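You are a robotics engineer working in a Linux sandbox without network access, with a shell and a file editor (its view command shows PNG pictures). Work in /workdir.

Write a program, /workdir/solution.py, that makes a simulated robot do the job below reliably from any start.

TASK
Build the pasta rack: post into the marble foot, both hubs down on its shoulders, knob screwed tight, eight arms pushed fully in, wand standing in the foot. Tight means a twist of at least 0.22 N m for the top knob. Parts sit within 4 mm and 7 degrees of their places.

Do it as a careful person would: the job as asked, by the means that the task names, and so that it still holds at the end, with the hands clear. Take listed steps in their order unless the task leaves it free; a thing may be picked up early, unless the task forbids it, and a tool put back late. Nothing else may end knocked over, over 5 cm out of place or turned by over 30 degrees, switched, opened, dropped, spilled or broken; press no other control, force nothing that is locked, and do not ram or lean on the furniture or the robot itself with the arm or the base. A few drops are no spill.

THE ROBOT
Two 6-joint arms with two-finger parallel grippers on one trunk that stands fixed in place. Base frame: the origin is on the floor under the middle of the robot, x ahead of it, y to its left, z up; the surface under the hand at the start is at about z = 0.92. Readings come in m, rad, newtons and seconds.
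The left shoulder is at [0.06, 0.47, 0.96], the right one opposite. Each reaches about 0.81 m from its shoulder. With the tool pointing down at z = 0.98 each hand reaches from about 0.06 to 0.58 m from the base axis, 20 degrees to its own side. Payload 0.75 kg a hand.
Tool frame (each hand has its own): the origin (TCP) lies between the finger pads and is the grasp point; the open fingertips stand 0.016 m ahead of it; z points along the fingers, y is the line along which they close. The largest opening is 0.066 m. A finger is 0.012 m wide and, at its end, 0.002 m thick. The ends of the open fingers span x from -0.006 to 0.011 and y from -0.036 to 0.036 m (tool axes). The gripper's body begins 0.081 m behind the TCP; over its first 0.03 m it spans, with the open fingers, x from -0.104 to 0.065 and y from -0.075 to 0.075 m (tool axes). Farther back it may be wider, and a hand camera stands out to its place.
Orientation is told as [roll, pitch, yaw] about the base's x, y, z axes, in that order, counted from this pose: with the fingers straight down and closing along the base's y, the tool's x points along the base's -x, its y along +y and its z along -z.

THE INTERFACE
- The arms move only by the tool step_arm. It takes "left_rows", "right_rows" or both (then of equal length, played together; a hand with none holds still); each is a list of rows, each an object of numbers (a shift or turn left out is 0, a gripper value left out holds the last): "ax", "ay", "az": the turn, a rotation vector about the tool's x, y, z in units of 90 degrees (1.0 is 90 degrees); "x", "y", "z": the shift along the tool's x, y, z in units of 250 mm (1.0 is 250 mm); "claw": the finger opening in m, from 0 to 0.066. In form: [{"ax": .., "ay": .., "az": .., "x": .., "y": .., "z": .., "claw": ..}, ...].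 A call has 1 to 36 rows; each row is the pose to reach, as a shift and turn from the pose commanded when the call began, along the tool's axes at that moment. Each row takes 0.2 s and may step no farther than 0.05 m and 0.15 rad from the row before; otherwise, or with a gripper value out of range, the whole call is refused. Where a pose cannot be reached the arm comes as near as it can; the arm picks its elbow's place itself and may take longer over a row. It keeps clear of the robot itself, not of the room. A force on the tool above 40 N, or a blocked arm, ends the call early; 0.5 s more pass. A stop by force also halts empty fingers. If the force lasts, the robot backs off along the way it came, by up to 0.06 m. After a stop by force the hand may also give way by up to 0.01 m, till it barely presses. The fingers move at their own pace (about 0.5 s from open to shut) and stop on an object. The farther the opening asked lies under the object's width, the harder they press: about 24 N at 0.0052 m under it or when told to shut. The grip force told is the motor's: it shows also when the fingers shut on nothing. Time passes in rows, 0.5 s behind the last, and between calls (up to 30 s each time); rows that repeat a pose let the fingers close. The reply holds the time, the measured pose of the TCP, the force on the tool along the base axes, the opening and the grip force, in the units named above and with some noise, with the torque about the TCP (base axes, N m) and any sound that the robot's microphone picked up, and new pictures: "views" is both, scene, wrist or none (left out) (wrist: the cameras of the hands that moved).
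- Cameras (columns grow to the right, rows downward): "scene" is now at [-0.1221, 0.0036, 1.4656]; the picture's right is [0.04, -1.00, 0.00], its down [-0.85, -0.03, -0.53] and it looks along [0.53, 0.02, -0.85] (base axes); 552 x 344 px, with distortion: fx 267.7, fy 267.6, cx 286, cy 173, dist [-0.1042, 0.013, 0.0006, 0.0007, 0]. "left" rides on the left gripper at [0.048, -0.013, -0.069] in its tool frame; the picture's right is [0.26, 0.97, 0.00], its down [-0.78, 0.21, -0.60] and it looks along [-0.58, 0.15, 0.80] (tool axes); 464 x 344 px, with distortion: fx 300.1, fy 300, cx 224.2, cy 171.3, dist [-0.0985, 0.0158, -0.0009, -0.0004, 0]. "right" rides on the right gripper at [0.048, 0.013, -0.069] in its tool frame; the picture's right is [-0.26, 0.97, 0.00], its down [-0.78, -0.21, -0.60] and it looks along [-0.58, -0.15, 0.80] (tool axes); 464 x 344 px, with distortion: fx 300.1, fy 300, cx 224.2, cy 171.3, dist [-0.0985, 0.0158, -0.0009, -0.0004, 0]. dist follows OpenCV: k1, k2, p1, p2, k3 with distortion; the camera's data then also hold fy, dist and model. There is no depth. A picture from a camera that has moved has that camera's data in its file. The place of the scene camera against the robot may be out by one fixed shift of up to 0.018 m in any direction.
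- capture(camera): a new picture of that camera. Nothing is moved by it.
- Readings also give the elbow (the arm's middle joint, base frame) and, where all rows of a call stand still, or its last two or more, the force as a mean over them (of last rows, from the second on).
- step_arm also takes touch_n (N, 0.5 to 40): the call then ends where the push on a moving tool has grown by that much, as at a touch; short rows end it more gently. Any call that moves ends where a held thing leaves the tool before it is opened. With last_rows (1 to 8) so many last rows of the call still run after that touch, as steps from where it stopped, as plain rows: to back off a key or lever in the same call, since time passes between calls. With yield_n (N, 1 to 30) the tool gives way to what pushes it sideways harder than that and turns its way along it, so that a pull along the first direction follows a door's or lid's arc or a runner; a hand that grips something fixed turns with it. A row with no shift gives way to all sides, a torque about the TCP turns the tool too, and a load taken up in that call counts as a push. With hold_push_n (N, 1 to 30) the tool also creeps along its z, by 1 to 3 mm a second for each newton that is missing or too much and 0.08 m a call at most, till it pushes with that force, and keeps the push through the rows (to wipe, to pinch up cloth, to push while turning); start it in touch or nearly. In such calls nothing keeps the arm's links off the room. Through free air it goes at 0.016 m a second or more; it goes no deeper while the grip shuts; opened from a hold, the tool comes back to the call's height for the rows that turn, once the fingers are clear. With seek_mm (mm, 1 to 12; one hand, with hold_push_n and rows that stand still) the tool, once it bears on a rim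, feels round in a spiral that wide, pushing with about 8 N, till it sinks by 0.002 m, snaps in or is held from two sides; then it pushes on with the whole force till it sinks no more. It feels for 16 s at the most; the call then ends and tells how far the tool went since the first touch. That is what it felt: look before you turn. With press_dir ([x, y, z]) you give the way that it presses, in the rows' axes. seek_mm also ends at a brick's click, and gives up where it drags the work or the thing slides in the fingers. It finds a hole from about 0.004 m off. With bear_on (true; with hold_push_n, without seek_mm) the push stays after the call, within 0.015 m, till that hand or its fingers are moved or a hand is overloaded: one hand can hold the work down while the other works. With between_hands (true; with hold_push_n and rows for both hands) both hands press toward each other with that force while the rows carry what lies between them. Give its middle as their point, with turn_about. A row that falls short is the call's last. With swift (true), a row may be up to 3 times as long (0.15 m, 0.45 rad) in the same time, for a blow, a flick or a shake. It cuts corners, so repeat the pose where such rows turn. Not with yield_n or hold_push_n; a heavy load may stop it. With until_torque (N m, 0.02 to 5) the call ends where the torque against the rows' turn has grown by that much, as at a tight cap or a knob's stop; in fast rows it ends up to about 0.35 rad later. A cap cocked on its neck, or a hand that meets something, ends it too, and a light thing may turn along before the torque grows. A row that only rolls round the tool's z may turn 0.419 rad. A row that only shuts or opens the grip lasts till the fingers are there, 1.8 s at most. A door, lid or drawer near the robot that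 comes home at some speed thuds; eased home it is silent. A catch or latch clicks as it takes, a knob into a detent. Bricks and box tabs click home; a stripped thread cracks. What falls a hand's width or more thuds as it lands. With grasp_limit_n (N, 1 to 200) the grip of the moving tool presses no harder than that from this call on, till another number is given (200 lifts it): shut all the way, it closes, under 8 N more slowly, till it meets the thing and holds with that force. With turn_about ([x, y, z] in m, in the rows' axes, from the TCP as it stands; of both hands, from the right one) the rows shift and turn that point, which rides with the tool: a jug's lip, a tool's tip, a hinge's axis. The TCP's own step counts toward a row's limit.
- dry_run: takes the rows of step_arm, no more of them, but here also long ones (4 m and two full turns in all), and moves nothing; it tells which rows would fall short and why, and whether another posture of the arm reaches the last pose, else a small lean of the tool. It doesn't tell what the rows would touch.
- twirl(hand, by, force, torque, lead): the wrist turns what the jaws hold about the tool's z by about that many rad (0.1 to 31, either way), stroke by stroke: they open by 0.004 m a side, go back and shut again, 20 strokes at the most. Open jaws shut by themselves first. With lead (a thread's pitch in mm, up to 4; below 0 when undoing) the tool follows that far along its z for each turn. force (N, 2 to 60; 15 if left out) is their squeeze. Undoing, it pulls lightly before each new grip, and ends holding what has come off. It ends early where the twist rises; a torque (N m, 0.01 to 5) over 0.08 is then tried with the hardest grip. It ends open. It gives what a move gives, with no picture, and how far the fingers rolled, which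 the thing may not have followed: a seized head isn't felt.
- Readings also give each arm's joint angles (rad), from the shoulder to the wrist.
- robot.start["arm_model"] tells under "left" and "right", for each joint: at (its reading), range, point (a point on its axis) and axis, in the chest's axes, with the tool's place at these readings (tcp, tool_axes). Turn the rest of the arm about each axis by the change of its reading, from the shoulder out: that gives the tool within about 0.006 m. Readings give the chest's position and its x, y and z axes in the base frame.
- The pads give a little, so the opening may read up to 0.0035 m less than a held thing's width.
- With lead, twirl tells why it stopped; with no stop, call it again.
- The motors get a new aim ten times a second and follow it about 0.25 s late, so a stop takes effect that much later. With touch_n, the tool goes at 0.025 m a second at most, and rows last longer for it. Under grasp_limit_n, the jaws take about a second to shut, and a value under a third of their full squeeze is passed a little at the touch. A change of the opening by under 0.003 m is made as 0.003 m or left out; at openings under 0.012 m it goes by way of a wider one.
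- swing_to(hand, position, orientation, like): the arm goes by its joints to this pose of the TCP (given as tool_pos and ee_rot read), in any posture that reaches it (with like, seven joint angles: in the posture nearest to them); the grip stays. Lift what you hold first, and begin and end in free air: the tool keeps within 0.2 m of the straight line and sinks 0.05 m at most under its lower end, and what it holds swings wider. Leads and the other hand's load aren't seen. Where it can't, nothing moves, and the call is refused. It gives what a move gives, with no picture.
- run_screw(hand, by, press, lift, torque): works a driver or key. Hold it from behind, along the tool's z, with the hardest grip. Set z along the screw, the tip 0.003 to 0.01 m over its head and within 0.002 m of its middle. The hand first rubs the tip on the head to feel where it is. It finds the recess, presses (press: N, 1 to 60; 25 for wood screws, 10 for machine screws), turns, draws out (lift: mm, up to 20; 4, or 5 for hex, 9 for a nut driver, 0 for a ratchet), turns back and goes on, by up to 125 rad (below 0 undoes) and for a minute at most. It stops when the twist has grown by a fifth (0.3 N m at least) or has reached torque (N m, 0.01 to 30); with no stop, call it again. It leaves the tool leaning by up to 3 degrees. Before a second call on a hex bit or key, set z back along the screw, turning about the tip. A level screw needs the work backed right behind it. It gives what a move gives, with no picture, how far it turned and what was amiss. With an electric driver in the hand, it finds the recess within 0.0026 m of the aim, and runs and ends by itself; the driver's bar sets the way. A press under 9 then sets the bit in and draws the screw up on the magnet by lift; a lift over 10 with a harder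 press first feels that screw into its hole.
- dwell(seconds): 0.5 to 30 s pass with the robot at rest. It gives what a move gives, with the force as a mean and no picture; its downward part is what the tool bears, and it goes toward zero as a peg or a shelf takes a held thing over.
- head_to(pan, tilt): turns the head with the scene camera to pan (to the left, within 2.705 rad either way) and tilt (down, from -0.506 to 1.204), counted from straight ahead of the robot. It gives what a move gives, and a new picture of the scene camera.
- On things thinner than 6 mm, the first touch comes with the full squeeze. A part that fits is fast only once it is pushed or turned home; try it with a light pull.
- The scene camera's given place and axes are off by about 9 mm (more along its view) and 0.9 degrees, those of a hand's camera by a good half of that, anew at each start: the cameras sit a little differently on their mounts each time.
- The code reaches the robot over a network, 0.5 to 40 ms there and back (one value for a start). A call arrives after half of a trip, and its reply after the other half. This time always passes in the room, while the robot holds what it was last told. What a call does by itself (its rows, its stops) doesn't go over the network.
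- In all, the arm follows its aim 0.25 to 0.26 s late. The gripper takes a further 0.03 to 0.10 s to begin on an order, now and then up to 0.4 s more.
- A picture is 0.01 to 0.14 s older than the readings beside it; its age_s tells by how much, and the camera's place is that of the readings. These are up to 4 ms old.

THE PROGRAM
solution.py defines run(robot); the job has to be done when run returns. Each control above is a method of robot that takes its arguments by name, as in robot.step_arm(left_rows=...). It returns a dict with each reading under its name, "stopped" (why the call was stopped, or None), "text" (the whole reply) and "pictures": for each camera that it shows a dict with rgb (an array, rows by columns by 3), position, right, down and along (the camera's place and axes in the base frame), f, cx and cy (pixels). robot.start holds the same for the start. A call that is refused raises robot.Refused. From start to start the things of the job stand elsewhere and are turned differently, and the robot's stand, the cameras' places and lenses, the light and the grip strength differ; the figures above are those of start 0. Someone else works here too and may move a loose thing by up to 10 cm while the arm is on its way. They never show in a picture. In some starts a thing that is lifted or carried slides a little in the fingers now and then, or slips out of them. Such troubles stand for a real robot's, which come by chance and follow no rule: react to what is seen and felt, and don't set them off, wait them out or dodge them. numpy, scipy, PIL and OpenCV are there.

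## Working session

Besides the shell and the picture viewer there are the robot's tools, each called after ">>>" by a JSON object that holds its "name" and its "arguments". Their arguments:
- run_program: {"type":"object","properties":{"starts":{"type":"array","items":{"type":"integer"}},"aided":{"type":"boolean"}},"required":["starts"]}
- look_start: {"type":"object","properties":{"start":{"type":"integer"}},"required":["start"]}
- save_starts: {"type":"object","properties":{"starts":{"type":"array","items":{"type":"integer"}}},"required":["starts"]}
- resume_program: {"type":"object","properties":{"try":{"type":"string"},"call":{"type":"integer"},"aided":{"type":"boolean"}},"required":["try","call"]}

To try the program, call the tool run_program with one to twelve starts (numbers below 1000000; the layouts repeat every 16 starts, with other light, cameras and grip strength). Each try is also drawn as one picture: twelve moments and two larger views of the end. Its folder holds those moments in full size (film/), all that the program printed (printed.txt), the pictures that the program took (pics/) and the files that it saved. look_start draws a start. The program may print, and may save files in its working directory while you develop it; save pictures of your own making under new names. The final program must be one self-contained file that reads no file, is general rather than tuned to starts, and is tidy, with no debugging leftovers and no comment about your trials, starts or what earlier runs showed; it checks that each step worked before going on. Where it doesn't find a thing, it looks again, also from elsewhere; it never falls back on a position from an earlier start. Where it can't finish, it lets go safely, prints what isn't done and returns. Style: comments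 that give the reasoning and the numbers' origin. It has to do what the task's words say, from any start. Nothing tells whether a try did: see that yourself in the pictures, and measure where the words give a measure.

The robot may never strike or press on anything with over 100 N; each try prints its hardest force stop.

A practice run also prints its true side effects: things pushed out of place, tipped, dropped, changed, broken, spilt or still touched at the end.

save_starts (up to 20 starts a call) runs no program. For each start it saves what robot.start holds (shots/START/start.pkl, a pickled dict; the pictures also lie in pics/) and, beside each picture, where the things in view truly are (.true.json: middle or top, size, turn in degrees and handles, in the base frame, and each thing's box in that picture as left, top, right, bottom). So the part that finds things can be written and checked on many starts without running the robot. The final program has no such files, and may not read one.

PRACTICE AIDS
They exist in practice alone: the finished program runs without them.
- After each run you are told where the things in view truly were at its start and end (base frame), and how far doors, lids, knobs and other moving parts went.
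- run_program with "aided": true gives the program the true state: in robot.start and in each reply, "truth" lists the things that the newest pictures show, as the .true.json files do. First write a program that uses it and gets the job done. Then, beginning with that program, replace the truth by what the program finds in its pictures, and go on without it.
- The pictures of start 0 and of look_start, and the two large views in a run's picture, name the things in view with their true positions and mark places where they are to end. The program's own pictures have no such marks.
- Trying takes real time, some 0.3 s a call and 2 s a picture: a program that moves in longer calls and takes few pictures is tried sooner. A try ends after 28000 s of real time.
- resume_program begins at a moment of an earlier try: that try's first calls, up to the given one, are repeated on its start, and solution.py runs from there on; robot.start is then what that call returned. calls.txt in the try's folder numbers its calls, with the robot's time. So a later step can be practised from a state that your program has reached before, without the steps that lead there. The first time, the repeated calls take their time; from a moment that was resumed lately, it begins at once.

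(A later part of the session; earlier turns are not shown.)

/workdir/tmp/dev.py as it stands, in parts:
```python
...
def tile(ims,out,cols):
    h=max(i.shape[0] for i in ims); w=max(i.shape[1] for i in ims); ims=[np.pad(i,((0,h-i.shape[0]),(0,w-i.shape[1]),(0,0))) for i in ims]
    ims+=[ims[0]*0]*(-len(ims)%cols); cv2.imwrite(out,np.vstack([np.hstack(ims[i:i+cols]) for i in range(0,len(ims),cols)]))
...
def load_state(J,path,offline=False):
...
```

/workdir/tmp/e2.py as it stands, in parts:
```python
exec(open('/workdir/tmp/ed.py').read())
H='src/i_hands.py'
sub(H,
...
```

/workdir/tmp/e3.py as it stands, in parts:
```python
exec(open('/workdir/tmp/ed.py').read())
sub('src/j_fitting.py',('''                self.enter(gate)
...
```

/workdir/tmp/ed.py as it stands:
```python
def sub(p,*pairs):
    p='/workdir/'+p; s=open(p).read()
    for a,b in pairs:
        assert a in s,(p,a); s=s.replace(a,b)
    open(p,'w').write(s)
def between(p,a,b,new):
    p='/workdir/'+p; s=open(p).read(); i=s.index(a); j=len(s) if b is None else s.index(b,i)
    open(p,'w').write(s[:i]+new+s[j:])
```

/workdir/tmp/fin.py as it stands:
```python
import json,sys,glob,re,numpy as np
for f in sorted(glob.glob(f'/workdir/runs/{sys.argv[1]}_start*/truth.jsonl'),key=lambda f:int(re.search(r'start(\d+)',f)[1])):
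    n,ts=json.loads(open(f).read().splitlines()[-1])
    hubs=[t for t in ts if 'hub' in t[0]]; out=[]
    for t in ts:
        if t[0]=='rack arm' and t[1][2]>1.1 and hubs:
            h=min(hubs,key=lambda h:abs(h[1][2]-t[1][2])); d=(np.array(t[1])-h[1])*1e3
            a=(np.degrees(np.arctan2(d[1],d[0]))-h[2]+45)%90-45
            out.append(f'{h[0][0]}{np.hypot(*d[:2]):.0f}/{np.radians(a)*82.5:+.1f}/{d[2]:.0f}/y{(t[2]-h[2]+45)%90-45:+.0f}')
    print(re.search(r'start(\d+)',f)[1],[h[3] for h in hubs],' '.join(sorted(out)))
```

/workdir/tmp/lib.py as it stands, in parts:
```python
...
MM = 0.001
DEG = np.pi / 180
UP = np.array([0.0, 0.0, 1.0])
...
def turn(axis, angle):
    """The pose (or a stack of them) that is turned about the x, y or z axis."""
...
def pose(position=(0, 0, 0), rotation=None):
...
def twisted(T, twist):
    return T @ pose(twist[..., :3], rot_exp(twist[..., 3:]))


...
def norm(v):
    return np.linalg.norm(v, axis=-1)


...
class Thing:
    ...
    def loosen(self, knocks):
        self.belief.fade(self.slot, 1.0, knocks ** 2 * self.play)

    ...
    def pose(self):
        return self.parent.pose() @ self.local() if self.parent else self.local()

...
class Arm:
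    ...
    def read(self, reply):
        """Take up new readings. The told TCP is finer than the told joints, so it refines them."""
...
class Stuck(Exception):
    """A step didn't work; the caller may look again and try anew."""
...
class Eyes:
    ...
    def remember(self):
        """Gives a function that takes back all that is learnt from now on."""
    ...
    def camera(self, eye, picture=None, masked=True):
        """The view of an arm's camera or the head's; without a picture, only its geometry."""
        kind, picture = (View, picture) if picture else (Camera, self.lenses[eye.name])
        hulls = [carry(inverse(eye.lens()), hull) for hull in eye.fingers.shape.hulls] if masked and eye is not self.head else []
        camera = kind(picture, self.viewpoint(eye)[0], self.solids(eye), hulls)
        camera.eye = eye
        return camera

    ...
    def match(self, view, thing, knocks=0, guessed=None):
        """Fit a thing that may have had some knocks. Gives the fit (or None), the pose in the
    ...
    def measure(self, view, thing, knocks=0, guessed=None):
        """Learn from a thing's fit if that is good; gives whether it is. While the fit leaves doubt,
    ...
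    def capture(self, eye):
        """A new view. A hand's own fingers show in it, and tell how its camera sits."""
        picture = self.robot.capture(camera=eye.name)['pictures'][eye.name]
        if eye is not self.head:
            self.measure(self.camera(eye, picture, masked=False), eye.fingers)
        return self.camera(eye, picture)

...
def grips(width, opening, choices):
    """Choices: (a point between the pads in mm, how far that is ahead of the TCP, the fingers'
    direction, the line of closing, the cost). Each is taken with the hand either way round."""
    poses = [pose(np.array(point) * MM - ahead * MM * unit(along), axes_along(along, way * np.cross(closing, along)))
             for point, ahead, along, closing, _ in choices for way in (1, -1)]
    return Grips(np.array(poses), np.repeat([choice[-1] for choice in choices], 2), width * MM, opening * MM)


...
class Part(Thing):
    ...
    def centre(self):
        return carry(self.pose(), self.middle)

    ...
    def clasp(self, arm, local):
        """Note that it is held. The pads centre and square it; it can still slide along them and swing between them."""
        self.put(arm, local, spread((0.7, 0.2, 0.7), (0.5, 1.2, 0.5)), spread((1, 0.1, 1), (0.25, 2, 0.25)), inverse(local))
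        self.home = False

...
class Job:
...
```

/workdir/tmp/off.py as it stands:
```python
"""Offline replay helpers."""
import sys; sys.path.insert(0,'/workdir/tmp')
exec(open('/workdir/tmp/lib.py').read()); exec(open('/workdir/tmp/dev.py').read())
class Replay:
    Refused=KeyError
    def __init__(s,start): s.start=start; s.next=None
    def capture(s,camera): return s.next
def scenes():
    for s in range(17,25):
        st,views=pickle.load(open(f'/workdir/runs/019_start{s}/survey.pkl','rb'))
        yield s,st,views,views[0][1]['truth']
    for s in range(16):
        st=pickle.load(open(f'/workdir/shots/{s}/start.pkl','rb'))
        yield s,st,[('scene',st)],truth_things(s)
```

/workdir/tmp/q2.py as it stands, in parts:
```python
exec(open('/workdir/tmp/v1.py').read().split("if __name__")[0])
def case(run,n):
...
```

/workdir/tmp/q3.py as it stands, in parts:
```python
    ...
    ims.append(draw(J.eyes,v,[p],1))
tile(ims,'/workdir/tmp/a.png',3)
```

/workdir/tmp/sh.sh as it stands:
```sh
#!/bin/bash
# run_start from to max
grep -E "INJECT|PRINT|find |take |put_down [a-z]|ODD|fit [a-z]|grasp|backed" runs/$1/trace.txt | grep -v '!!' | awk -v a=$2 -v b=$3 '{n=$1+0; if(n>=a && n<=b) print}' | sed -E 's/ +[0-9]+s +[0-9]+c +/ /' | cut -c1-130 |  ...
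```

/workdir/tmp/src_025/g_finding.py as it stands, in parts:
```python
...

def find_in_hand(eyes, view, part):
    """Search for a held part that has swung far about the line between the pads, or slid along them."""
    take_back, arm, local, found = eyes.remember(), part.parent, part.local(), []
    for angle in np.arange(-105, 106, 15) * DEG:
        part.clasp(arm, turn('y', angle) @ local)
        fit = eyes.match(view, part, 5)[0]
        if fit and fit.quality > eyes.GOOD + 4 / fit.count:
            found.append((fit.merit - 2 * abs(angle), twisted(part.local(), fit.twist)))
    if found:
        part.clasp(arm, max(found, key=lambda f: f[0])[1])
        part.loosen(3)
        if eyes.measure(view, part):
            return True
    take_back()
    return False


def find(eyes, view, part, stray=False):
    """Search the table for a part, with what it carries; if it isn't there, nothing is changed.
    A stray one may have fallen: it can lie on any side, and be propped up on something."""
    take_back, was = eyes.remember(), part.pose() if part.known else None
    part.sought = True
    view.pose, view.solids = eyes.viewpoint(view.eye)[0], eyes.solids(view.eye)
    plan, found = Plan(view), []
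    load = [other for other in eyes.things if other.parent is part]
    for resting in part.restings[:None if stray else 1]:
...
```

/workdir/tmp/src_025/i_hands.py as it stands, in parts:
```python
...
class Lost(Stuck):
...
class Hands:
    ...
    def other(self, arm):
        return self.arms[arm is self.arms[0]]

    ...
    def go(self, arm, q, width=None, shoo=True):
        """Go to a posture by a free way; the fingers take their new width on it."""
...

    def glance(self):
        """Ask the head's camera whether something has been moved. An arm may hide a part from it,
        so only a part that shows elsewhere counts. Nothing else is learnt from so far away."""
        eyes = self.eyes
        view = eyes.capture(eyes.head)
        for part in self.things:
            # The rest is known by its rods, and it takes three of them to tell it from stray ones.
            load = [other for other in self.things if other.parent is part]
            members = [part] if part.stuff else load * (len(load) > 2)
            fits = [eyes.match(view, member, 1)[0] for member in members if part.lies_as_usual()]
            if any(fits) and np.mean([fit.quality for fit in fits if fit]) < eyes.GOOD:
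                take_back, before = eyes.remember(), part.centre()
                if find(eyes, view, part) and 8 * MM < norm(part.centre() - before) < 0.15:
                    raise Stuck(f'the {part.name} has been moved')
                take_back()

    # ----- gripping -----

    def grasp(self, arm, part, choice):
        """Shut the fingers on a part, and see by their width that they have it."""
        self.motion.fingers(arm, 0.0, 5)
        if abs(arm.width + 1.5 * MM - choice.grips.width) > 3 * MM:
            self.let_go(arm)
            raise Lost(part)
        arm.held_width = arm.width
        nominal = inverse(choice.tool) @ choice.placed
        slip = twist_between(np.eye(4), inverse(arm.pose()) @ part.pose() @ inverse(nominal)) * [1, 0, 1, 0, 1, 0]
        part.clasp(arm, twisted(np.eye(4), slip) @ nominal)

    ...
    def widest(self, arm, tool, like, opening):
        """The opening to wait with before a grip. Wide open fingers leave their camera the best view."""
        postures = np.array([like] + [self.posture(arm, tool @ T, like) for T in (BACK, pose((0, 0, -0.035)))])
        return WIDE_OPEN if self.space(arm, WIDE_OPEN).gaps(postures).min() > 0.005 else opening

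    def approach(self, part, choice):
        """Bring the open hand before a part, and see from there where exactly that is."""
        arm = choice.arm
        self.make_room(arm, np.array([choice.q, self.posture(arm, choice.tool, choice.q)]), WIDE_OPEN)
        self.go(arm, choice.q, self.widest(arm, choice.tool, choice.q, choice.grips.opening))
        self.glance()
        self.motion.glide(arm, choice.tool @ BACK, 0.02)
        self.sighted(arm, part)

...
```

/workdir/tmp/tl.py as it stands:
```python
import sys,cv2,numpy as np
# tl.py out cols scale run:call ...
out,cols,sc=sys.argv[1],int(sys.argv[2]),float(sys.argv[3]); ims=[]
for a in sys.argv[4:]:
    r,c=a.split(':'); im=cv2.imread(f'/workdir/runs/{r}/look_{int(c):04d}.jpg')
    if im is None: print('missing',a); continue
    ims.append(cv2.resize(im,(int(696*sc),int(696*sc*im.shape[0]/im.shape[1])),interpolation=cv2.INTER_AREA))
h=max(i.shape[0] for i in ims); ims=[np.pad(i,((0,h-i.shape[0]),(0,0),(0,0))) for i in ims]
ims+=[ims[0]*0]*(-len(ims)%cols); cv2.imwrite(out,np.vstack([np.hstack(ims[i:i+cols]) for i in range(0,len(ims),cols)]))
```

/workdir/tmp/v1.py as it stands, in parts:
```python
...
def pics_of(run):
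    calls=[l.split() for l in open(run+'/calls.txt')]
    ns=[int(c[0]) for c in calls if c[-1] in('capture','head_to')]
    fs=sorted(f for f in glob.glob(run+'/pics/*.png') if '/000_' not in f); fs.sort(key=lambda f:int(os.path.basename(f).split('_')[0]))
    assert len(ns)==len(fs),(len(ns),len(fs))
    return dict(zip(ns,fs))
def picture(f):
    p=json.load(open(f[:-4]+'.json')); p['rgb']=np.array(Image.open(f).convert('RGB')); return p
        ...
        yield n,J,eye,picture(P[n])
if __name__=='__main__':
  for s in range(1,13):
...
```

```bash
cd /workdir && awk '$1>=33 && $1<=130' runs/025_start54/trace.txt | grep -vE "fetch !!|fit !!|take !!|stage !!" | sed -E 's/ +[0-9]+s +[0-9]+c / /' | cut -c1-175 | head -75; python3 - <<'E'
import json
last=None
for l in open('/workdir/runs/025_start54/truth.jsonl'):
    n,t=json.loads(l)
    if 30<n<130:
        f=[x[1:] for x in t if x[0] in('rack post',)]
        if f!=last and f: print(n,f,end='; ')
        last=f
E
```

```text
  34   look right [wand] 0 -> [wand] 
  34        fingers:0.88/66/0 wand:0.87/52/2 | wand off [ 1 -3  0]
  38 find scene knob False -> False 
  40 find right knob False -> False 
  43 find left knob False -> False 
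  45 find right knob False -> False 
  47 find left knob False -> False 
  50 find right knob False -> False 
  53 find left knob False -> True [0.46 0.39 0.94] z[-0. -0.  1.] | knob off [ 2 -1  0]
  53 fit post @foot:-84
  53     take post <left w26 g16 s2.4>
  57       look left [post] 9 -> [post] 
  57            fingers:0.90/66/0 post:0.23/40/5 post*3:0.66/48/22 post*9:0.67/53/8 K9(post) | post off [ 1 42  0]
  57 PRINT Setback: the post has moved.
  59 fit post @foot:-86
  59     take post <left w26 g2 s2.3>
  63       look left [post] 9 -> [post] 
  63            fingers:0.88/66/0 post:0.39/27/0 post*3:0.66/42/3 post*9:0.66/46/1 K2(post) | post off [ 1 62  0]
  67       grasp left post <left w26 g2 s2.3> -> None w25.2 f30
  68   fetch post @foot:-86 -> <left w25 g0 s2.4> 
  68   stage 
  73       look right [post foot] 3 -> [post foot] 
  73            fingers:0.91/66/0 post:0.52/42/4 post*3:0.51/42/2 foot:0.62/62/3 foot*3:0.63/62/2 | post off [ 2 11 61] | foot off [ 2 -2  0]
  75       look right [post foot] 3 -> [foot] 
  75            fingers:0.90/66/0 post:0.39/33/0 post*3:0.41/34/1 foot:0.76/67/3 | post off [ 2 10 61] | foot off [ 2 -2  0]
  77         find_in_hand post -> False [0. 0. 0. 0. 0. 0.]
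  77       look right [post foot] 9 -> [foot] 
  77            fingers:0.90/66/0 post:0.42/31/0 post*3:0.41/31/0 post*9:0.41/31/0 post*5:0.46/11/2 post*5:0.42/10/2 post*5:0.27/26/2 post*5:0.26/27/1 post*5:0.37/32/2 post*5:
  79         find_in_hand post -> False [0. 0. 0. 0. 0. 0.]
  79       look right [post foot] 9 -> [foot] 
  79            fingers:0.93/66/0 post:0.50/40/2 post*3:0.48/40/1 post*9:0.50/40/0 post*5:0.32/19/1 post*5:0.23/30/0 post*5:0.26/33/2 post*5:0.51/43/4 post*5:0.49/40/0 post*5:
  81         find_in_hand post -> True [  -0.2    0.2   -1.5    3.7 -104.    -0.8]
  81       look right [post foot] 9 -> [post foot] 
  81            fingers:0.88/66/0 post:0.45/35/1 post*3:0.45/35/0 post*9:0.45/35/0 post*5:0.38/20/2 post*5:0.58/30/12 post*5:0.63/22/3 post*5:0.36/25/3 post*5:0.33/23/4 post*5
  81     watch right post foot [ 0.42 -0.    1.02] 0.9m -> [post foot] 1.73
  81 PRINT Setback: the post has turned in the fingers.
  82 fit post @foot:-100
  82     hand_over post [ 1.33  0.34  1.94 -2.07  1.66 -0.03] <right w26 g30 s2.3>
  85       look left [post] 9 -> [] 
  85            fingers:0.67/66/0 | post off [ 46 -21   7]
  87         find_in_hand post -> True [ 15.4   1.7  -7.6   2.1 -73.8   2.3]
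  87       look right [post] 9 -> [post] 
  87            fingers:0.92/66/0 post:0.25/54/1 post*3:0.28/32/3 post*9:0.31/58/8 post*5:0.50/53/7 post*5:0.49/52/9 post*5:0.38/30/2 post*5:0.30/30/1 post*5:0.25/25/1 post*5:
  87     hand_over !! the post has moved
  87 PRINT Setback: the post has moved.
  88 fit post @foot:-106
  88     hand_over post [ 1.1   0.45  1.78 -2.61  1.54  2.47] <right w26 g35 s3.0>
  91       look left [post] 9 -> [post] 
  91            fingers:0.70/66/3 post:0.45/10/1 post*3:0.50/10/1 post*9:0.73/11/1 K4(post) | post off [ 59 -20  -6]
  94       look right [post] 9 -> [post] 
  94            fingers:0.90/66/0 post:0.25/39/2 post*3:0.68/38/6 post*9:0.66/49/5 K9(post) | post off [ 47 -20  -9]
  95       look right [post] 9 -> [post] 
  95            fingers:0.90/66/0 post:0.68/50/1 post*3:0.68/50/0 post*9:0.68/50/0 | post off [ 46 -19  -9]
 100       grasp right post <right w26 g35 s3.0> -> None w25.9 f31
 102   fetch post @foot:-106 -> <right w26 g0 s2.4> 
 102   stage 
 108       look left [post foot] 3 -> [foot] 
 108            fingers:0.87/66/0 post:0.51/40/5 post*3:0.54/40/3 foot:0.88/54/4 | post off [ 3 -3 47] | foot off [ 1 -2  0]
 110       look left [post foot] 9 -> [post foot] 
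 110            fingers:0.87/66/0 post:0.46/40/4 post*3:0.43/40/2 post*9:0.53/37/4 K9(post) foot:0.77/82/1 | post off [ 4 -2 54] | foot off [ 1 -2  0]
 112       look left [post foot] 3 -> [foot] 
 112            fingers:0.95/66/0 post:0.40/26/18 post*3:0.49/26/3 foot:0.92/56/2 | post off [ 4 -2 54] | foot off [ 1 -2  0]
 114         find_in_hand post -> False [0. 0. 0. 0. 0. 0.]
 114       look left [post foot] 9 -> [foot] 
 114            fingers:0.85/66/0 post:0.38/25/5 post*3:0.52/25/2 post*9:0.54/25/1 post*5:0.53/25/5 post*5:0.53/25/1 post*5:0.53/25/5 post*5:0.35/31/10 foot:0.90/61/0 | post o
 116       look left [post foot] 9 -> [post foot] 
 116            fingers:0.90/66/0 post:0.31/45/5 post*3:0.48/47/9 post*9:0.54/46/2 K4(post) foot:0.77/70/1 | post off [ 3  2 53] | foot off [ 1 -2  0]
 116     watch left post foot [ 0.42 -0.    1.  ] 0.9m -> [post foot] 3.58
 116 PRINT Setback: the post has turned in the fingers.
 117 fit post @foot:-127
 117     hand_over post [0.71 0.22 1.67 2.23 0.64 2.31] <left w26 g4 s2.6>
 119       look right [post] 9 -> [post] 
 119            fingers:0.67/66/1 post:0.27/13/2 post*3:0.74/18/6 post*9:0.70/17/1 K4(post) | post off [ 55 -20   9]
 119     hand_over !! out of the left arm's reach
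 119 PRINT Setback: out of the left arm's reach.
31 [[[0.3, 0.23, 0.933], 91.0, 90]]; 57 [[[0.288, 0.168, 0.933], 11.0, 90]]; 61 [[[0.284, 0.147, 0.933], 90.0, 90]]; 71 [[[0.414, -0.005, 1.116], 85.0, 15]]; 75 [[[0.414, -0.004, 1.116], 85.0, 15]]; 81 [[[0.414, -0.004, 1.116], 85.0, 14]]; 85 [[[0.341, 0.09, 1.103], 149.0, 137]]; 91 [[[0.4, 0.039, 1.148], 142.0, 80]]; 94 [[[0.401, 0.039, 1.149], 142.0, 81]]; 104 [[[0.413, -0.002, 1.119], -4.0, 178]]; 119 [[[0.41, 0.005, 1.136], -2.0, 99]]; 122 [[[0.416, -0.006, 1.117], -95.0, 171]]; 124 [[[0.415, -0.006, 1.117], -95.0, 171]]; 126 [[[0.415, -0.005, 1.117], -95.0, 171]]; 129 [[[0.414, -0.005, 1.117], -95.0, 171]]; 
```

```bash
cd /workdir && tmp/sh.sh 025_start58 30 420 32; python3 - <<'E'
import json
last={}
for l in open('/workdir/runs/025_start58/truth.jsonl'):
    n,t=json.loads(l)
    for x in t:
        if x[0] in('top knob','scale','kitchen scale','cutting board','chopping board') or 'board' in x[0]:
            if x[1] and (x[0] not in last or max(abs(a-b) for a,b in zip(x[1],last[x[0]][1]))>0.003): print(n,x); last[x[0]]=x
E
```

```text
  33 fit post @foot:-126
  33 take post <left w26 g16 s2.4>
  42 grasp left post <left w26 g16 s2.4> -> None w25.2 f33
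  45 PRINT Setback: the post has slipped out of the fingers.
  50 find scene post True -> True [ 0.46 -0.19  0.95] z[ 0.01 -1.   -0.04] | post off [ 20  -4 -16]
  52 find right post True -> True [ 0.44 -0.18  0.96] z[ 0.03 -1.   -0.06] | post off [1 0 1]
  56 fit post @foot:-163
  56 take post <right w26 g18 s3.4>
  58 find scene knob False -> False 
  67 grasp right post <right w26 g18 s3.4> -> None w25.2 f33
  71 find scene knob False -> False 
 112 fit pale hub @post:-22
 112 take pale hub <left w64 g1 s1.8>
 114 find scene knob False -> False 
 128 grasp left pale hub <left w64 g1 s1.8> -> None w63.6 f33
 140 grasp right pale hub <right w30 g2 s2.5> -> None w29.2 f33
 144 find scene knob False -> False 
 208 fit dark hub @post:-96
 208 take dark hub <left w64 g0 s1.8>
 210 find scene knob False -> False 
 223 grasp left dark hub <left w64 g0 s1.8> -> None w63.3 f33
 238 grasp right dark hub <right w30 g6 s2.5> -> None w29.2 f34
 243 find scene knob False -> False 
 299 fit knob @post:-67
 299 take knob <left w32 g6 s2.8>
 303 PRINT Setback: the knob is not where it was.
 308 find scene knob True -> True [0.65 0.   0.95] z[ 0.78 -0.3  -0.54]
 311 find left knob True -> False 
 313 find left knob True -> False 
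 316 find left knob True -> False 
 318 find right knob True -> False 
 321 find left knob True -> False 
5 ['top knob', [0.496, 0.421, 0.939], 4.0, 0]
50 ['top knob', [0.702, -0.026, 0.95], 164.0, 76]
301 ['kitchen scale', [0.727, 0.292, 0.929], -60.0, 0]
```

```bash
cd /workdir && awk '$1>=33 && $1<=56' runs/025_start58/trace.txt | grep -vE "fetch !!|fit !!|take !!|stage !!" | sed -E 's/ +[0-9]+s +[0-9]+c / /' | cut -c1-175 | head -40; sed -n 34,52p runs/025_start58/calls.txt | tr '\n' ';'; python3 - <<'E'
import json
last={}
for l in open('/workdir/runs/025_start58/truth.jsonl'):
    n,t=json.loads(l)
    if n<60:
      for x in t:
        if x[0]!='rack arm' and sum(y[0]==x[0] for y in t)==1:
            if x[1] and (x[0] in last and max(abs(a-b) for a,b in zip(x[1],last[x[0]][1]))>0.003): print(n,last[x[0]],'->',x)
            last[x[0]]=x
E
python3 tmp/tl.py tmp/a.png 3 0.7 025_start58:37 025_start58:38 025_start58:50; ls runs/025_start58/look_00[3-5]* | tr '\n' ' '; ls runs/025_start58/film | tr '\n' ' '
```

```text
  33 fit post @foot:-126
  33     take post <left w26 g16 s2.4>
  37       look left [post] 9 -> [post] 
  37            fingers:0.94/64/0 post:0.74/43/20 post*3:0.76/45/8 | post off [  8 -57   0]
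  42       grasp left post <left w26 g16 s2.4> -> None w25.2 f33
  43   fetch post @foot:-126 -> <left w25 g0 s2.0> 
  43   stage 
  45 PRINT Setback: the post has slipped out of the fingers.
  50 find scene post True -> True [ 0.46 -0.19  0.95] z[ 0.01 -1.   -0.04] | post off [ 20  -4 -16]
  52 find right post True -> True [ 0.44 -0.18  0.96] z[ 0.03 -1.   -0.06] | post off [1 0 1]
  52 survey right post
  54   contrast 0.63 | post off [ 2 -1  0]
  56   contrast 0.24 | post off [2 0 1]
  56 survey -> True [ 0.44 -0.18  0.96] z[ 0.03 -1.   -0.06] | post off [2 0 1]
  56 fit post @foot:-163
  56     take post <right w26 g18 s3.4>
34 105.8 s step_arm;35 105.9 s capture;36 107.5 s step_arm;37 107.5 s capture;38 109.2 s step_arm;39 110.1 s step_arm;40 111.5 s step_arm;41 112.8 s step_arm;42 114.6 s step_arm;43 116.3 s step_arm;44 124.1 s step_arm;45 125.1 s step_arm;46 127.3 s step_arm;47 128.5 s step_arm;48 133.8 s step_arm;49 135.4 s step_arm;50 135.4 s capture;51 146.3 s step_arm;52 146.4 s capture;37 ['rack post', [0.312, 0.305, 0.933], 96.0, 90] -> ['rack post', [0.304, 0.363, 0.933], 98.0, 90]
50 ['rack post', [0.304, 0.363, 0.933], 98.0, 90] -> ['rack post', [0.439, -0.182, 0.963], -88.0, 93]
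50 ['top knob', [0.496, 0.421, 0.939], 4.0, 0] -> ['top knob', [0.702, -0.026, 0.95], 164.0, 76]
missing 025_start58:38
runs/025_start58/look_0032.jpg runs/025_start58/look_0037.jpg runs/025_start58/look_0050.jpg runs/025_start58/look_0052.jpg runs/025_start58/look_0054.jpg runs/025_start58/look_0056.jpg 00_0s.png 01_94s.png 02_230s.png 03_393s.png 04_633s.png 05_969s.png 06_1274s.png 07_1804s.png 08_2087s.png 09_2384s.png 10_2799s.png 11_3164s.png [ WARN:0@0.016] global loadsave.cpp:275 findDecoder imread_('/workdir/runs/025_start58/look_0038.jpg'): can't open/read file: check file path/integrity
```

```bash
cd /workdir && python3 - <<'E'
exec(open('/workdir/tmp/v1.py').read().split("if __name__")[0])
ims=[]
for run,ns in(('58',(35,37)),('54',(55,57,61,63))):
    P=pics_of('/workdir/runs/025_start'+run)
    for n in ns:
        f=f'/workdir/runs/025_start{run}/look_{n:04d}.jpg'
        im=cv2.imread(f if os.path.exists(f) else P[n]); im=cv2.resize(im,(480,int(480*im.shape[0]/im.shape[1]))); cv2.putText(im,f'{run}:{n}',(380,20),0,.6,(0,0,255),2); ims.append(im)
tile(ims,'/workdir/tmp/a.png',3)
E
```

```text
(no output)
```

View /workdir/tmp/a.png

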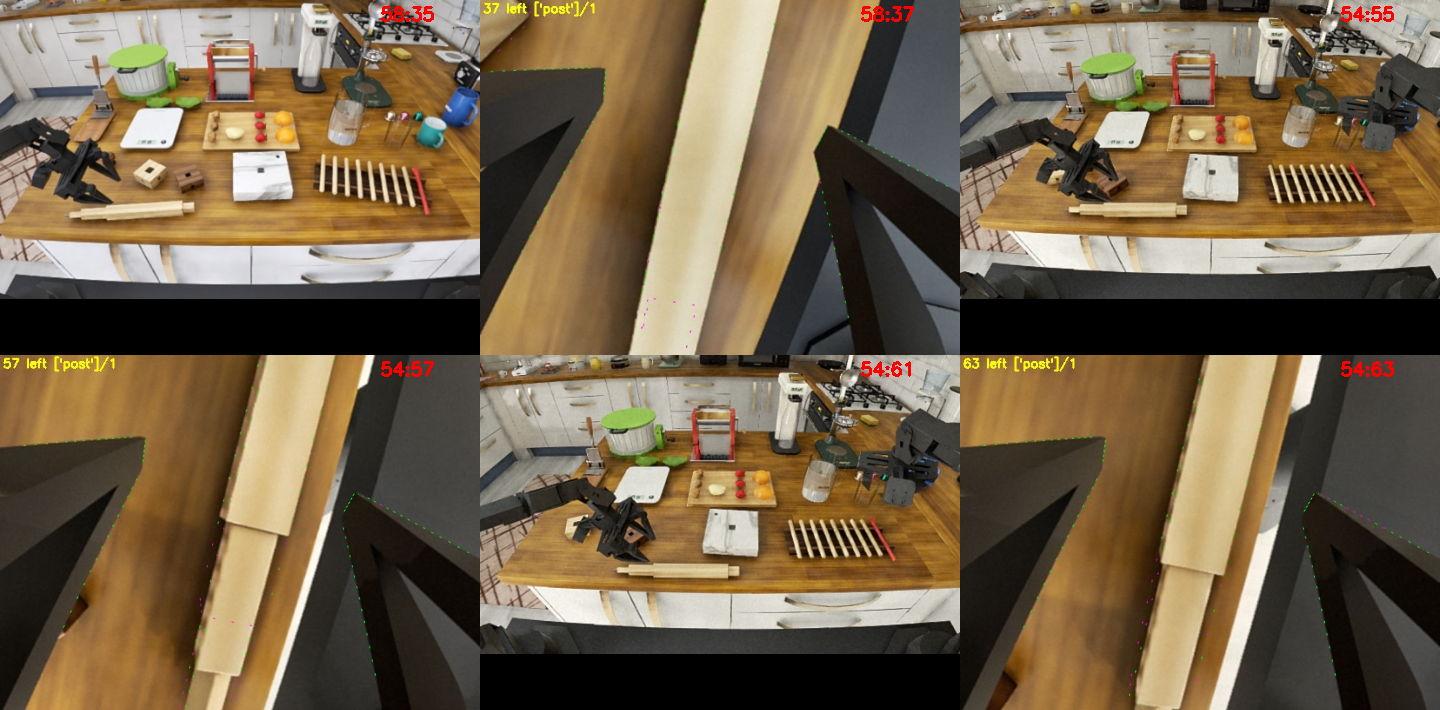

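```bash
cd /workdir && sed -n 1,40p src/b_shapes.py | grep -n "girth\|def \|self\.[a-z]* =" ; cat > tmp/e1.py <<'E'
exec(open('/workdir/tmp/ed.py').read())
between('src/i_hands.py',"    def glance(self","    # ----- gripping",'''    def glance(self, suspect=None):
        """Ask the head's camera whether something has been moved. An arm may hide a part from it, so
        only a part that shows better elsewhere counts. Nothing else is learnt from so far away."""
        def quality(members):
            fits = [eyes.match(view, member, 1)[0] for member in members]
            return np.mean([fit.quality for fit in fits if fit] or [1])
        eyes = self.eyes
        view = eyes.capture(eyes.head)
        for part in filter(Part.lies_as_usual, self.things):
            # The rest is known by its rods, and it takes three of them to tell it from stray ones.
            load = [other for other in self.things if other.parent is part]
            members = [part] if part.stuff else load * (len(load) > 2)
            here, before, take_back = quality(members), part.centre(), eyes.remember()
            if (here < eyes.GOOD or part is suspect) and find(eyes, view, part):
                if 8 * MM < norm(part.centre() - before) < 0.15 and quality(members) > here + 0.05:
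                    raise Stuck(f'the {part.name} has been moved')
                take_back()

''')
sub('src/i_hands.py',("""            raise Lost(part)
        arm.held_width = arm.width
""","""            raise Lost(part)
        if part is self.kit.post and part.parent is None:
            self.glance(part)       # the hand's camera sees only its long edges, and not where along them it is
        arm.held_width = arm.width
"""),
("""        self.go(arm, choice.q, self.widest(arm, choice.tool, choice.q, choice.grips.opening))
        self.glance()
""","""        self.go(arm, choice.q, self.widest(arm, choice.tool, choice.q, choice.grips.opening))
        self.glance()
"""))
between('src/g_finding.py',"def find_in_hand","def find(eyes",'''def find_in_hand(eyes, view, part):
    """Search for a held part that has swung far about the line between the pads, or slid far along its length."""
    take_back, arm, local, found = eyes.remember(), part.parent, part.local(), []
    guesses = [(turn('y', angle) @ local, 2 * abs(angle)) for angle in np.arange(-105, 106, 15) * DEG]
    guesses += [(local @ pose(slide * UP), 30 * abs(slide)) for slide in np.linspace(-0.7, 0.7, 14) * part.shape.halves.max()]
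    for guess, cost in guesses:
        part.clasp(arm, guess)
        fit = eyes.match(view, part, 5)[0]
        if fit and fit.quality > eyes.GOOD + 4 / fit.count:
            found.append((fit.merit - cost, twisted(part.local(), fit.twist)))
    if found:
        part.clasp(arm, max(found, key=lambda f: f[0])[1])
        part.loosen(3)
        if eyes.measure(view, part):
            return True
    take_back()
    return False


''')
E
python3 tmp/e1.py && python3 build.py && cat > tmp/q4.py <<'E'
exec(open('/workdir/tmp/v1.py').read().split("if __name__")[0])
st0=pickle.load(open('/workdir/shots/0/start.pkl','rb'))
def test(run,ns,slides):
    P=pics_of(run); n=min(k for k in P if k>ns and 'scene' in P[k]); out=[]
    for sl in slides:
        R=Replay(st0); R.n=0; J=Job(R); load_state(J,f'{run}/state_{ns:04d}.pkl',True); E=J.eyes; p=J.kit.post
        p.anchor=p.anchor@pose(sl*MM*UP); E.capture=lambda eye: E.camera(eye,picture(P[n])); c=p.centre()
        q0=E.match(E.capture(E.head),p,1)[0].quality
        try: J.hands.glance(p); r='-'
        except Stuck as e: r=f'{str(e)[4:8]}{np.round((p.centre()-c)/MM)}'
        out.append(f'{sl}:{q0:.2f} {r}')
    print(run[-7:],n,' | '.join(out),flush=True)
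test('/workdir/runs/025_start54',59,[0])
for s in range(52,64):
    run=f'/workdir/runs/025_start{s}'; test(run,int(sorted(glob.glob(run+'/state_*'))[0][-8:-4]),[0,15,-30,80])
E
python3 tmp/q4.py
```

```text
8:    def __init__(self, girth=1000):
9:        self.girth = girth * MM          # its smallest width, by which a camera tells its distance
10:        self.points, self.tangents = np.zeros((0, 3)), np.zeros((0, 3))
11:        self.boxes, self.halves, self.rounds = np.zeros((0, 4, 4)), np.zeros((0, 3)), np.zeros(0, bool)
12:        self.profile = self.sides = None
14:    def edge(self, points, tangents):
15:        self.points = np.vstack([self.points, points * MM])
16:        self.tangents = np.vstack([self.tangents, np.broadcast_to(unit(tangents), points.shape)])
18:    def line(self, a, b, count):
22:    def square(self, width, z, count, yaw=0.0):
27:    def ring(self, T, radius, count):
31:    def box(self, low, high, yaw=0.0, round_=False):
33:        self.boxes = np.concatenate([self.boxes, [turn('z', yaw) @ pose((low + high) / 2)]])
34:        self.halves, self.rounds = np.vstack([self.halves, (high - low) / 2]), np.r_[self.rounds, round_]
37:    def drum(self, radius, z0, z1):
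40:    def block(self, width, z0, z1, across, along, rims, yaw=0.0):
start54 61 0:0.50 post[ -3. -65.  -0.]
start52 37 0:0.82 - | 15:0.63 post[ -1. -15.  -0.] | -30:0.56 post[ 4. 30. -0.] | 80:0.44 post[ -8. -79.  -0.]
start53 36 0:0.81 - | 15:0.62 post[ -0. -14.  -0.] | -30:0.59 post[ 1. 31. -0.] | 80:0.44 post[ -3. -79.  -0.]
start54 55 0:0.84 - | 15:0.61 post[  1. -15.  -0.] | -30:0.55 post[-1. 30. -0.] | 80:0.51 post[  3. -80.  -0.]
start55 39 0:0.84 - | 15:0.64 post[ -0. -14.  -0.] | -30:0.62 post[ 1. 31. -0.] | 80:0.46 post[ -3. -79.  -0.]
start56 39 0:0.84 - | 15:0.65 post[  1. -14.  -0.] | -30:0.62 post[-1. 31. -0.] | 80:0.44 post[  3. -79.  -0.]
start57 38 0:0.86 - | 15:0.68 post[  1. -15.  -0.] | -30:0.59 post[-2. 30. -0.] | 80:0.46 post[  6. -79.  -0.]
start58 35 0:0.85 - | 15:0.63 post[  2. -15.  -0.] | -30:0.57 post[-3. 30. -0.] | 80:0.46 post[  9. -79.  -0.]
start59 36 0:0.84 - | 15:0.61 post[  1. -14.  -0.] | -30:0.55 post[-1. 31. -0.] | 80:0.45 post[  3. -79.  -0.]
start60 35 0:0.82 - | 15:0.63 post[ -2. -15.  -0.] | -30:0.54 post[ 4. 30. -0.] | 80:0.42 post[-12. -79.  -0.]
start61 38 0:0.87 - | 15:0.68 post[  1. -14.  -0.] | -30:0.58 post[-0. 31. -0.] | 80:0.43 post[  4. -79.  -0.]
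start62 35 0:0.83 - | 15:0.61 post[  3. -14.  -0.] | -30:0.59 post[-5. 30. -0.] | 80:0.43 post[ 15. -78.  -0.]
start63 61 0:0.80 - | 15:0.63 post[  1. -15.  -0.] | -30:0.61 post[-1. 30. -0.] | 80:0.45 post[  3. -80.  -0.]
```

```bash
cd /workdir; ls; ls src tmp | head -150; wc -l src/*.py; cat build.py
```

```text
build.py
pics
runs
shots
solution.py
src
start0
tmp
src:
a_math.py
b_shapes.py
c_belief.py
d_space.py
e_motion.py
f_vision.py
g_finding.py
h_parts.py
i_hands.py
j_fitting.py
k_screwing.py
l_job.py

tmp:
__pycache__
a.png
a.py
a.txt
a_math.py
all0.png
all1.png
b.txt
b1.pkl
b2.py
bundle.py
c17.png
c18.png
c19.png
c20.png
c21.png
c22.png
c23.png
c24.png
col.pkl
dev.py
e1.py
e2.py
e3.py
ed.py
em.py
em2.py
em3.py
fin.py
fing.py
full.py
g1.py
geo.py
gs.py
inj.py
kin.py
kp.py
lib.py
lib_023.py
m1.a
m1.b
m1.py
m2.py
m3.py
m4.py
m_a.txt
m_b.txt
mock.py
mv.py
o1.py
o10.py
o2.py
o3.py
o4.py
o5.py
o5.txt
o6.py
o7.py
o8.py
o9.py
off.py
plot.py
q1.py
q2.py
q3.py
q4.py
s1.png
s2.png
sh.sh
sheet.py
src_022
src_023
src_024
src_025
st.py
tl.py
ts.py
v1.py
v2.pkl
v2.py
v3.py
vis0.py
w1.py
w2.a
w2.b
w2.out
w2.py
x1.py
x2.py
x3.py
x4.py
   109 src/a_math.py
   180 src/b_shapes.py
   194 src/c_belief.py
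   132 src/d_space.py
   125 src/e_motion.py
   364 src/f_vision.py
   163 src/g_finding.py
   166 src/h_parts.py
   465 src/i_hands.py
   132 src/j_fitting.py
   100 src/k_screwing.py
   284 src/l_job.py
  2414 total
"""python3 build.py [dev_main]  -> solution.py (dev: imports the library, runs tmp/<dev_main>.py)"""
import sys,glob
src='\n\n'.join(open(f).read().rstrip('\n')+'\n' for f in sorted(glob.glob('/workdir/src/*.py')))
open('/workdir/tmp/lib.py','w').write(src)
if len(sys.argv)>1:
    if sys.argv[1]=='final': open('/workdir/solution.py','w').write(src)
    else: open('/workdir/solution.py','w').write(src+'\n\n'+open('/workdir/tmp/dev.py').read()+'\n\n'+open(f'/workdir/tmp/{sys.argv[1]}.py').read())
```

```bash
cd /workdir; python3 tmp/fin.py 025 2>&1 | tail -40; cat tmp/sh.sh
```

```text
52 [180, 0] d82/+0.6/-3/y+1 d83/-0.2/-2/y+0 d83/-0.2/-3/y-1 d83/-1.0/-3/y+0 p82/+0.6/-3/y+0 p83/+0.5/-3/y+0 p83/+0.5/-4/y+0 p83/-1.5/-3/y-1
53 [0, 0] d82/+0.5/-3/y+0 d83/+0.9/-3/y+0 d83/-0.4/-4/y+0 d84/-0.1/-4/y+0 p82/-0.9/-3/y-1 p83/+2.3/-4/y+2 p83/-1.3/-4/y+0 p83/-2.2/-2/y-2
54 [0, 0] 
55 [180, 0] d82/-0.1/-3/y+0 d83/+0.4/-3/y+1 d83/-0.4/-3/y+0 d83/-0.4/-3/y+0 p83/-0.2/-3/y+0 p83/-0.2/-4/y+0 p83/-1.2/-3/y-1 p84/-0.4/-3/y+0
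56 [0, 0] d83/+1.3/-4/y+1 d83/+2.2/-4/y+2 d83/-0.0/-3/y+0 d83/-0.0/-3/y+1 p82/-0.5/-3/y+0 p82/-0.5/-4/y-1 p83/+0.4/-3/y+0 p83/-0.9/-3/y-1
57 [0, 0] d82/+0.2/-3/y+0 d82/-1.1/-3/y+0 d82/-2.0/-3/y-1 d83/-1.6/-3/y-1 p82/-0.2/-4/y+0 p83/+0.7/-3/y+0 p83/+0.7/-3/y+0 p83/-0.6/-4/y-1
58 [0, 0] 
59 [180, 0] d82/-0.7/-3/y-1 d82/-0.7/-3/y-1 d82/-0.7/-3/y-1 d83/+0.2/-3/y+0 p82/+0.6/-3/y+0 p83/+0.9/-3/y+0 p83/+0.9/-3/y+1 p84/-1.0/-3/y+0
60 [0, 180] d82/-0.6/-3/y-1 d83/+0.2/-3/y+0 d83/-1.2/-3/y-1 d83/-1.2/-4/y-1 p83/+0.5/-3/y+0 p83/+0.5/-3/y+0 p83/-0.5/-4/y+0 p83/-1.5/-3/y-1
61 [0, 0] d82/+0.8/-3/y+0 d82/+0.8/-3/y+1 d82/+0.8/-3/y+1 p82/+1.3/-3/y+2 p82/+1.3/-4/y+1 p83/+0.5/-3/y+1 p83/-0.9/-3/y+0
62 [0, 0] d83/+0.8/-3/y+0 d83/+0.8/-3/y+0 d83/+0.8/-3/y+1 d83/+0.8/-3/y+1 p82/+1.3/-3/y+1 p82/-1.7/-3/y-1 p83/+1.3/-3/y+1 p83/-1.6/-3/y+0
63 [0, 0] d82/+0.2/-3/y+0 d83/+1.0/-3/y+0 d83/-0.4/-3/y+0 d83/-0.4/-3/y-1 p83/+0.2/-3/y+0 p83/+1.2/-3/y+2 p83/-0.8/-3/y+0 p83/-0.8/-4/y+0
#!/bin/bash
# run_start from to max
grep -E "INJECT|PRINT|find |take |put_down [a-z]|ODD|fit [a-z]|grasp|backed" runs/$1/trace.txt | grep -v '!!' | awk -v a=$2 -v b=$3 '{n=$1+0; if(n>=a && n<=b) print}' | sed -E 's/ +[0-9]+s +[0-9]+c +/ /' | cut -c1-130 | head -$4
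```

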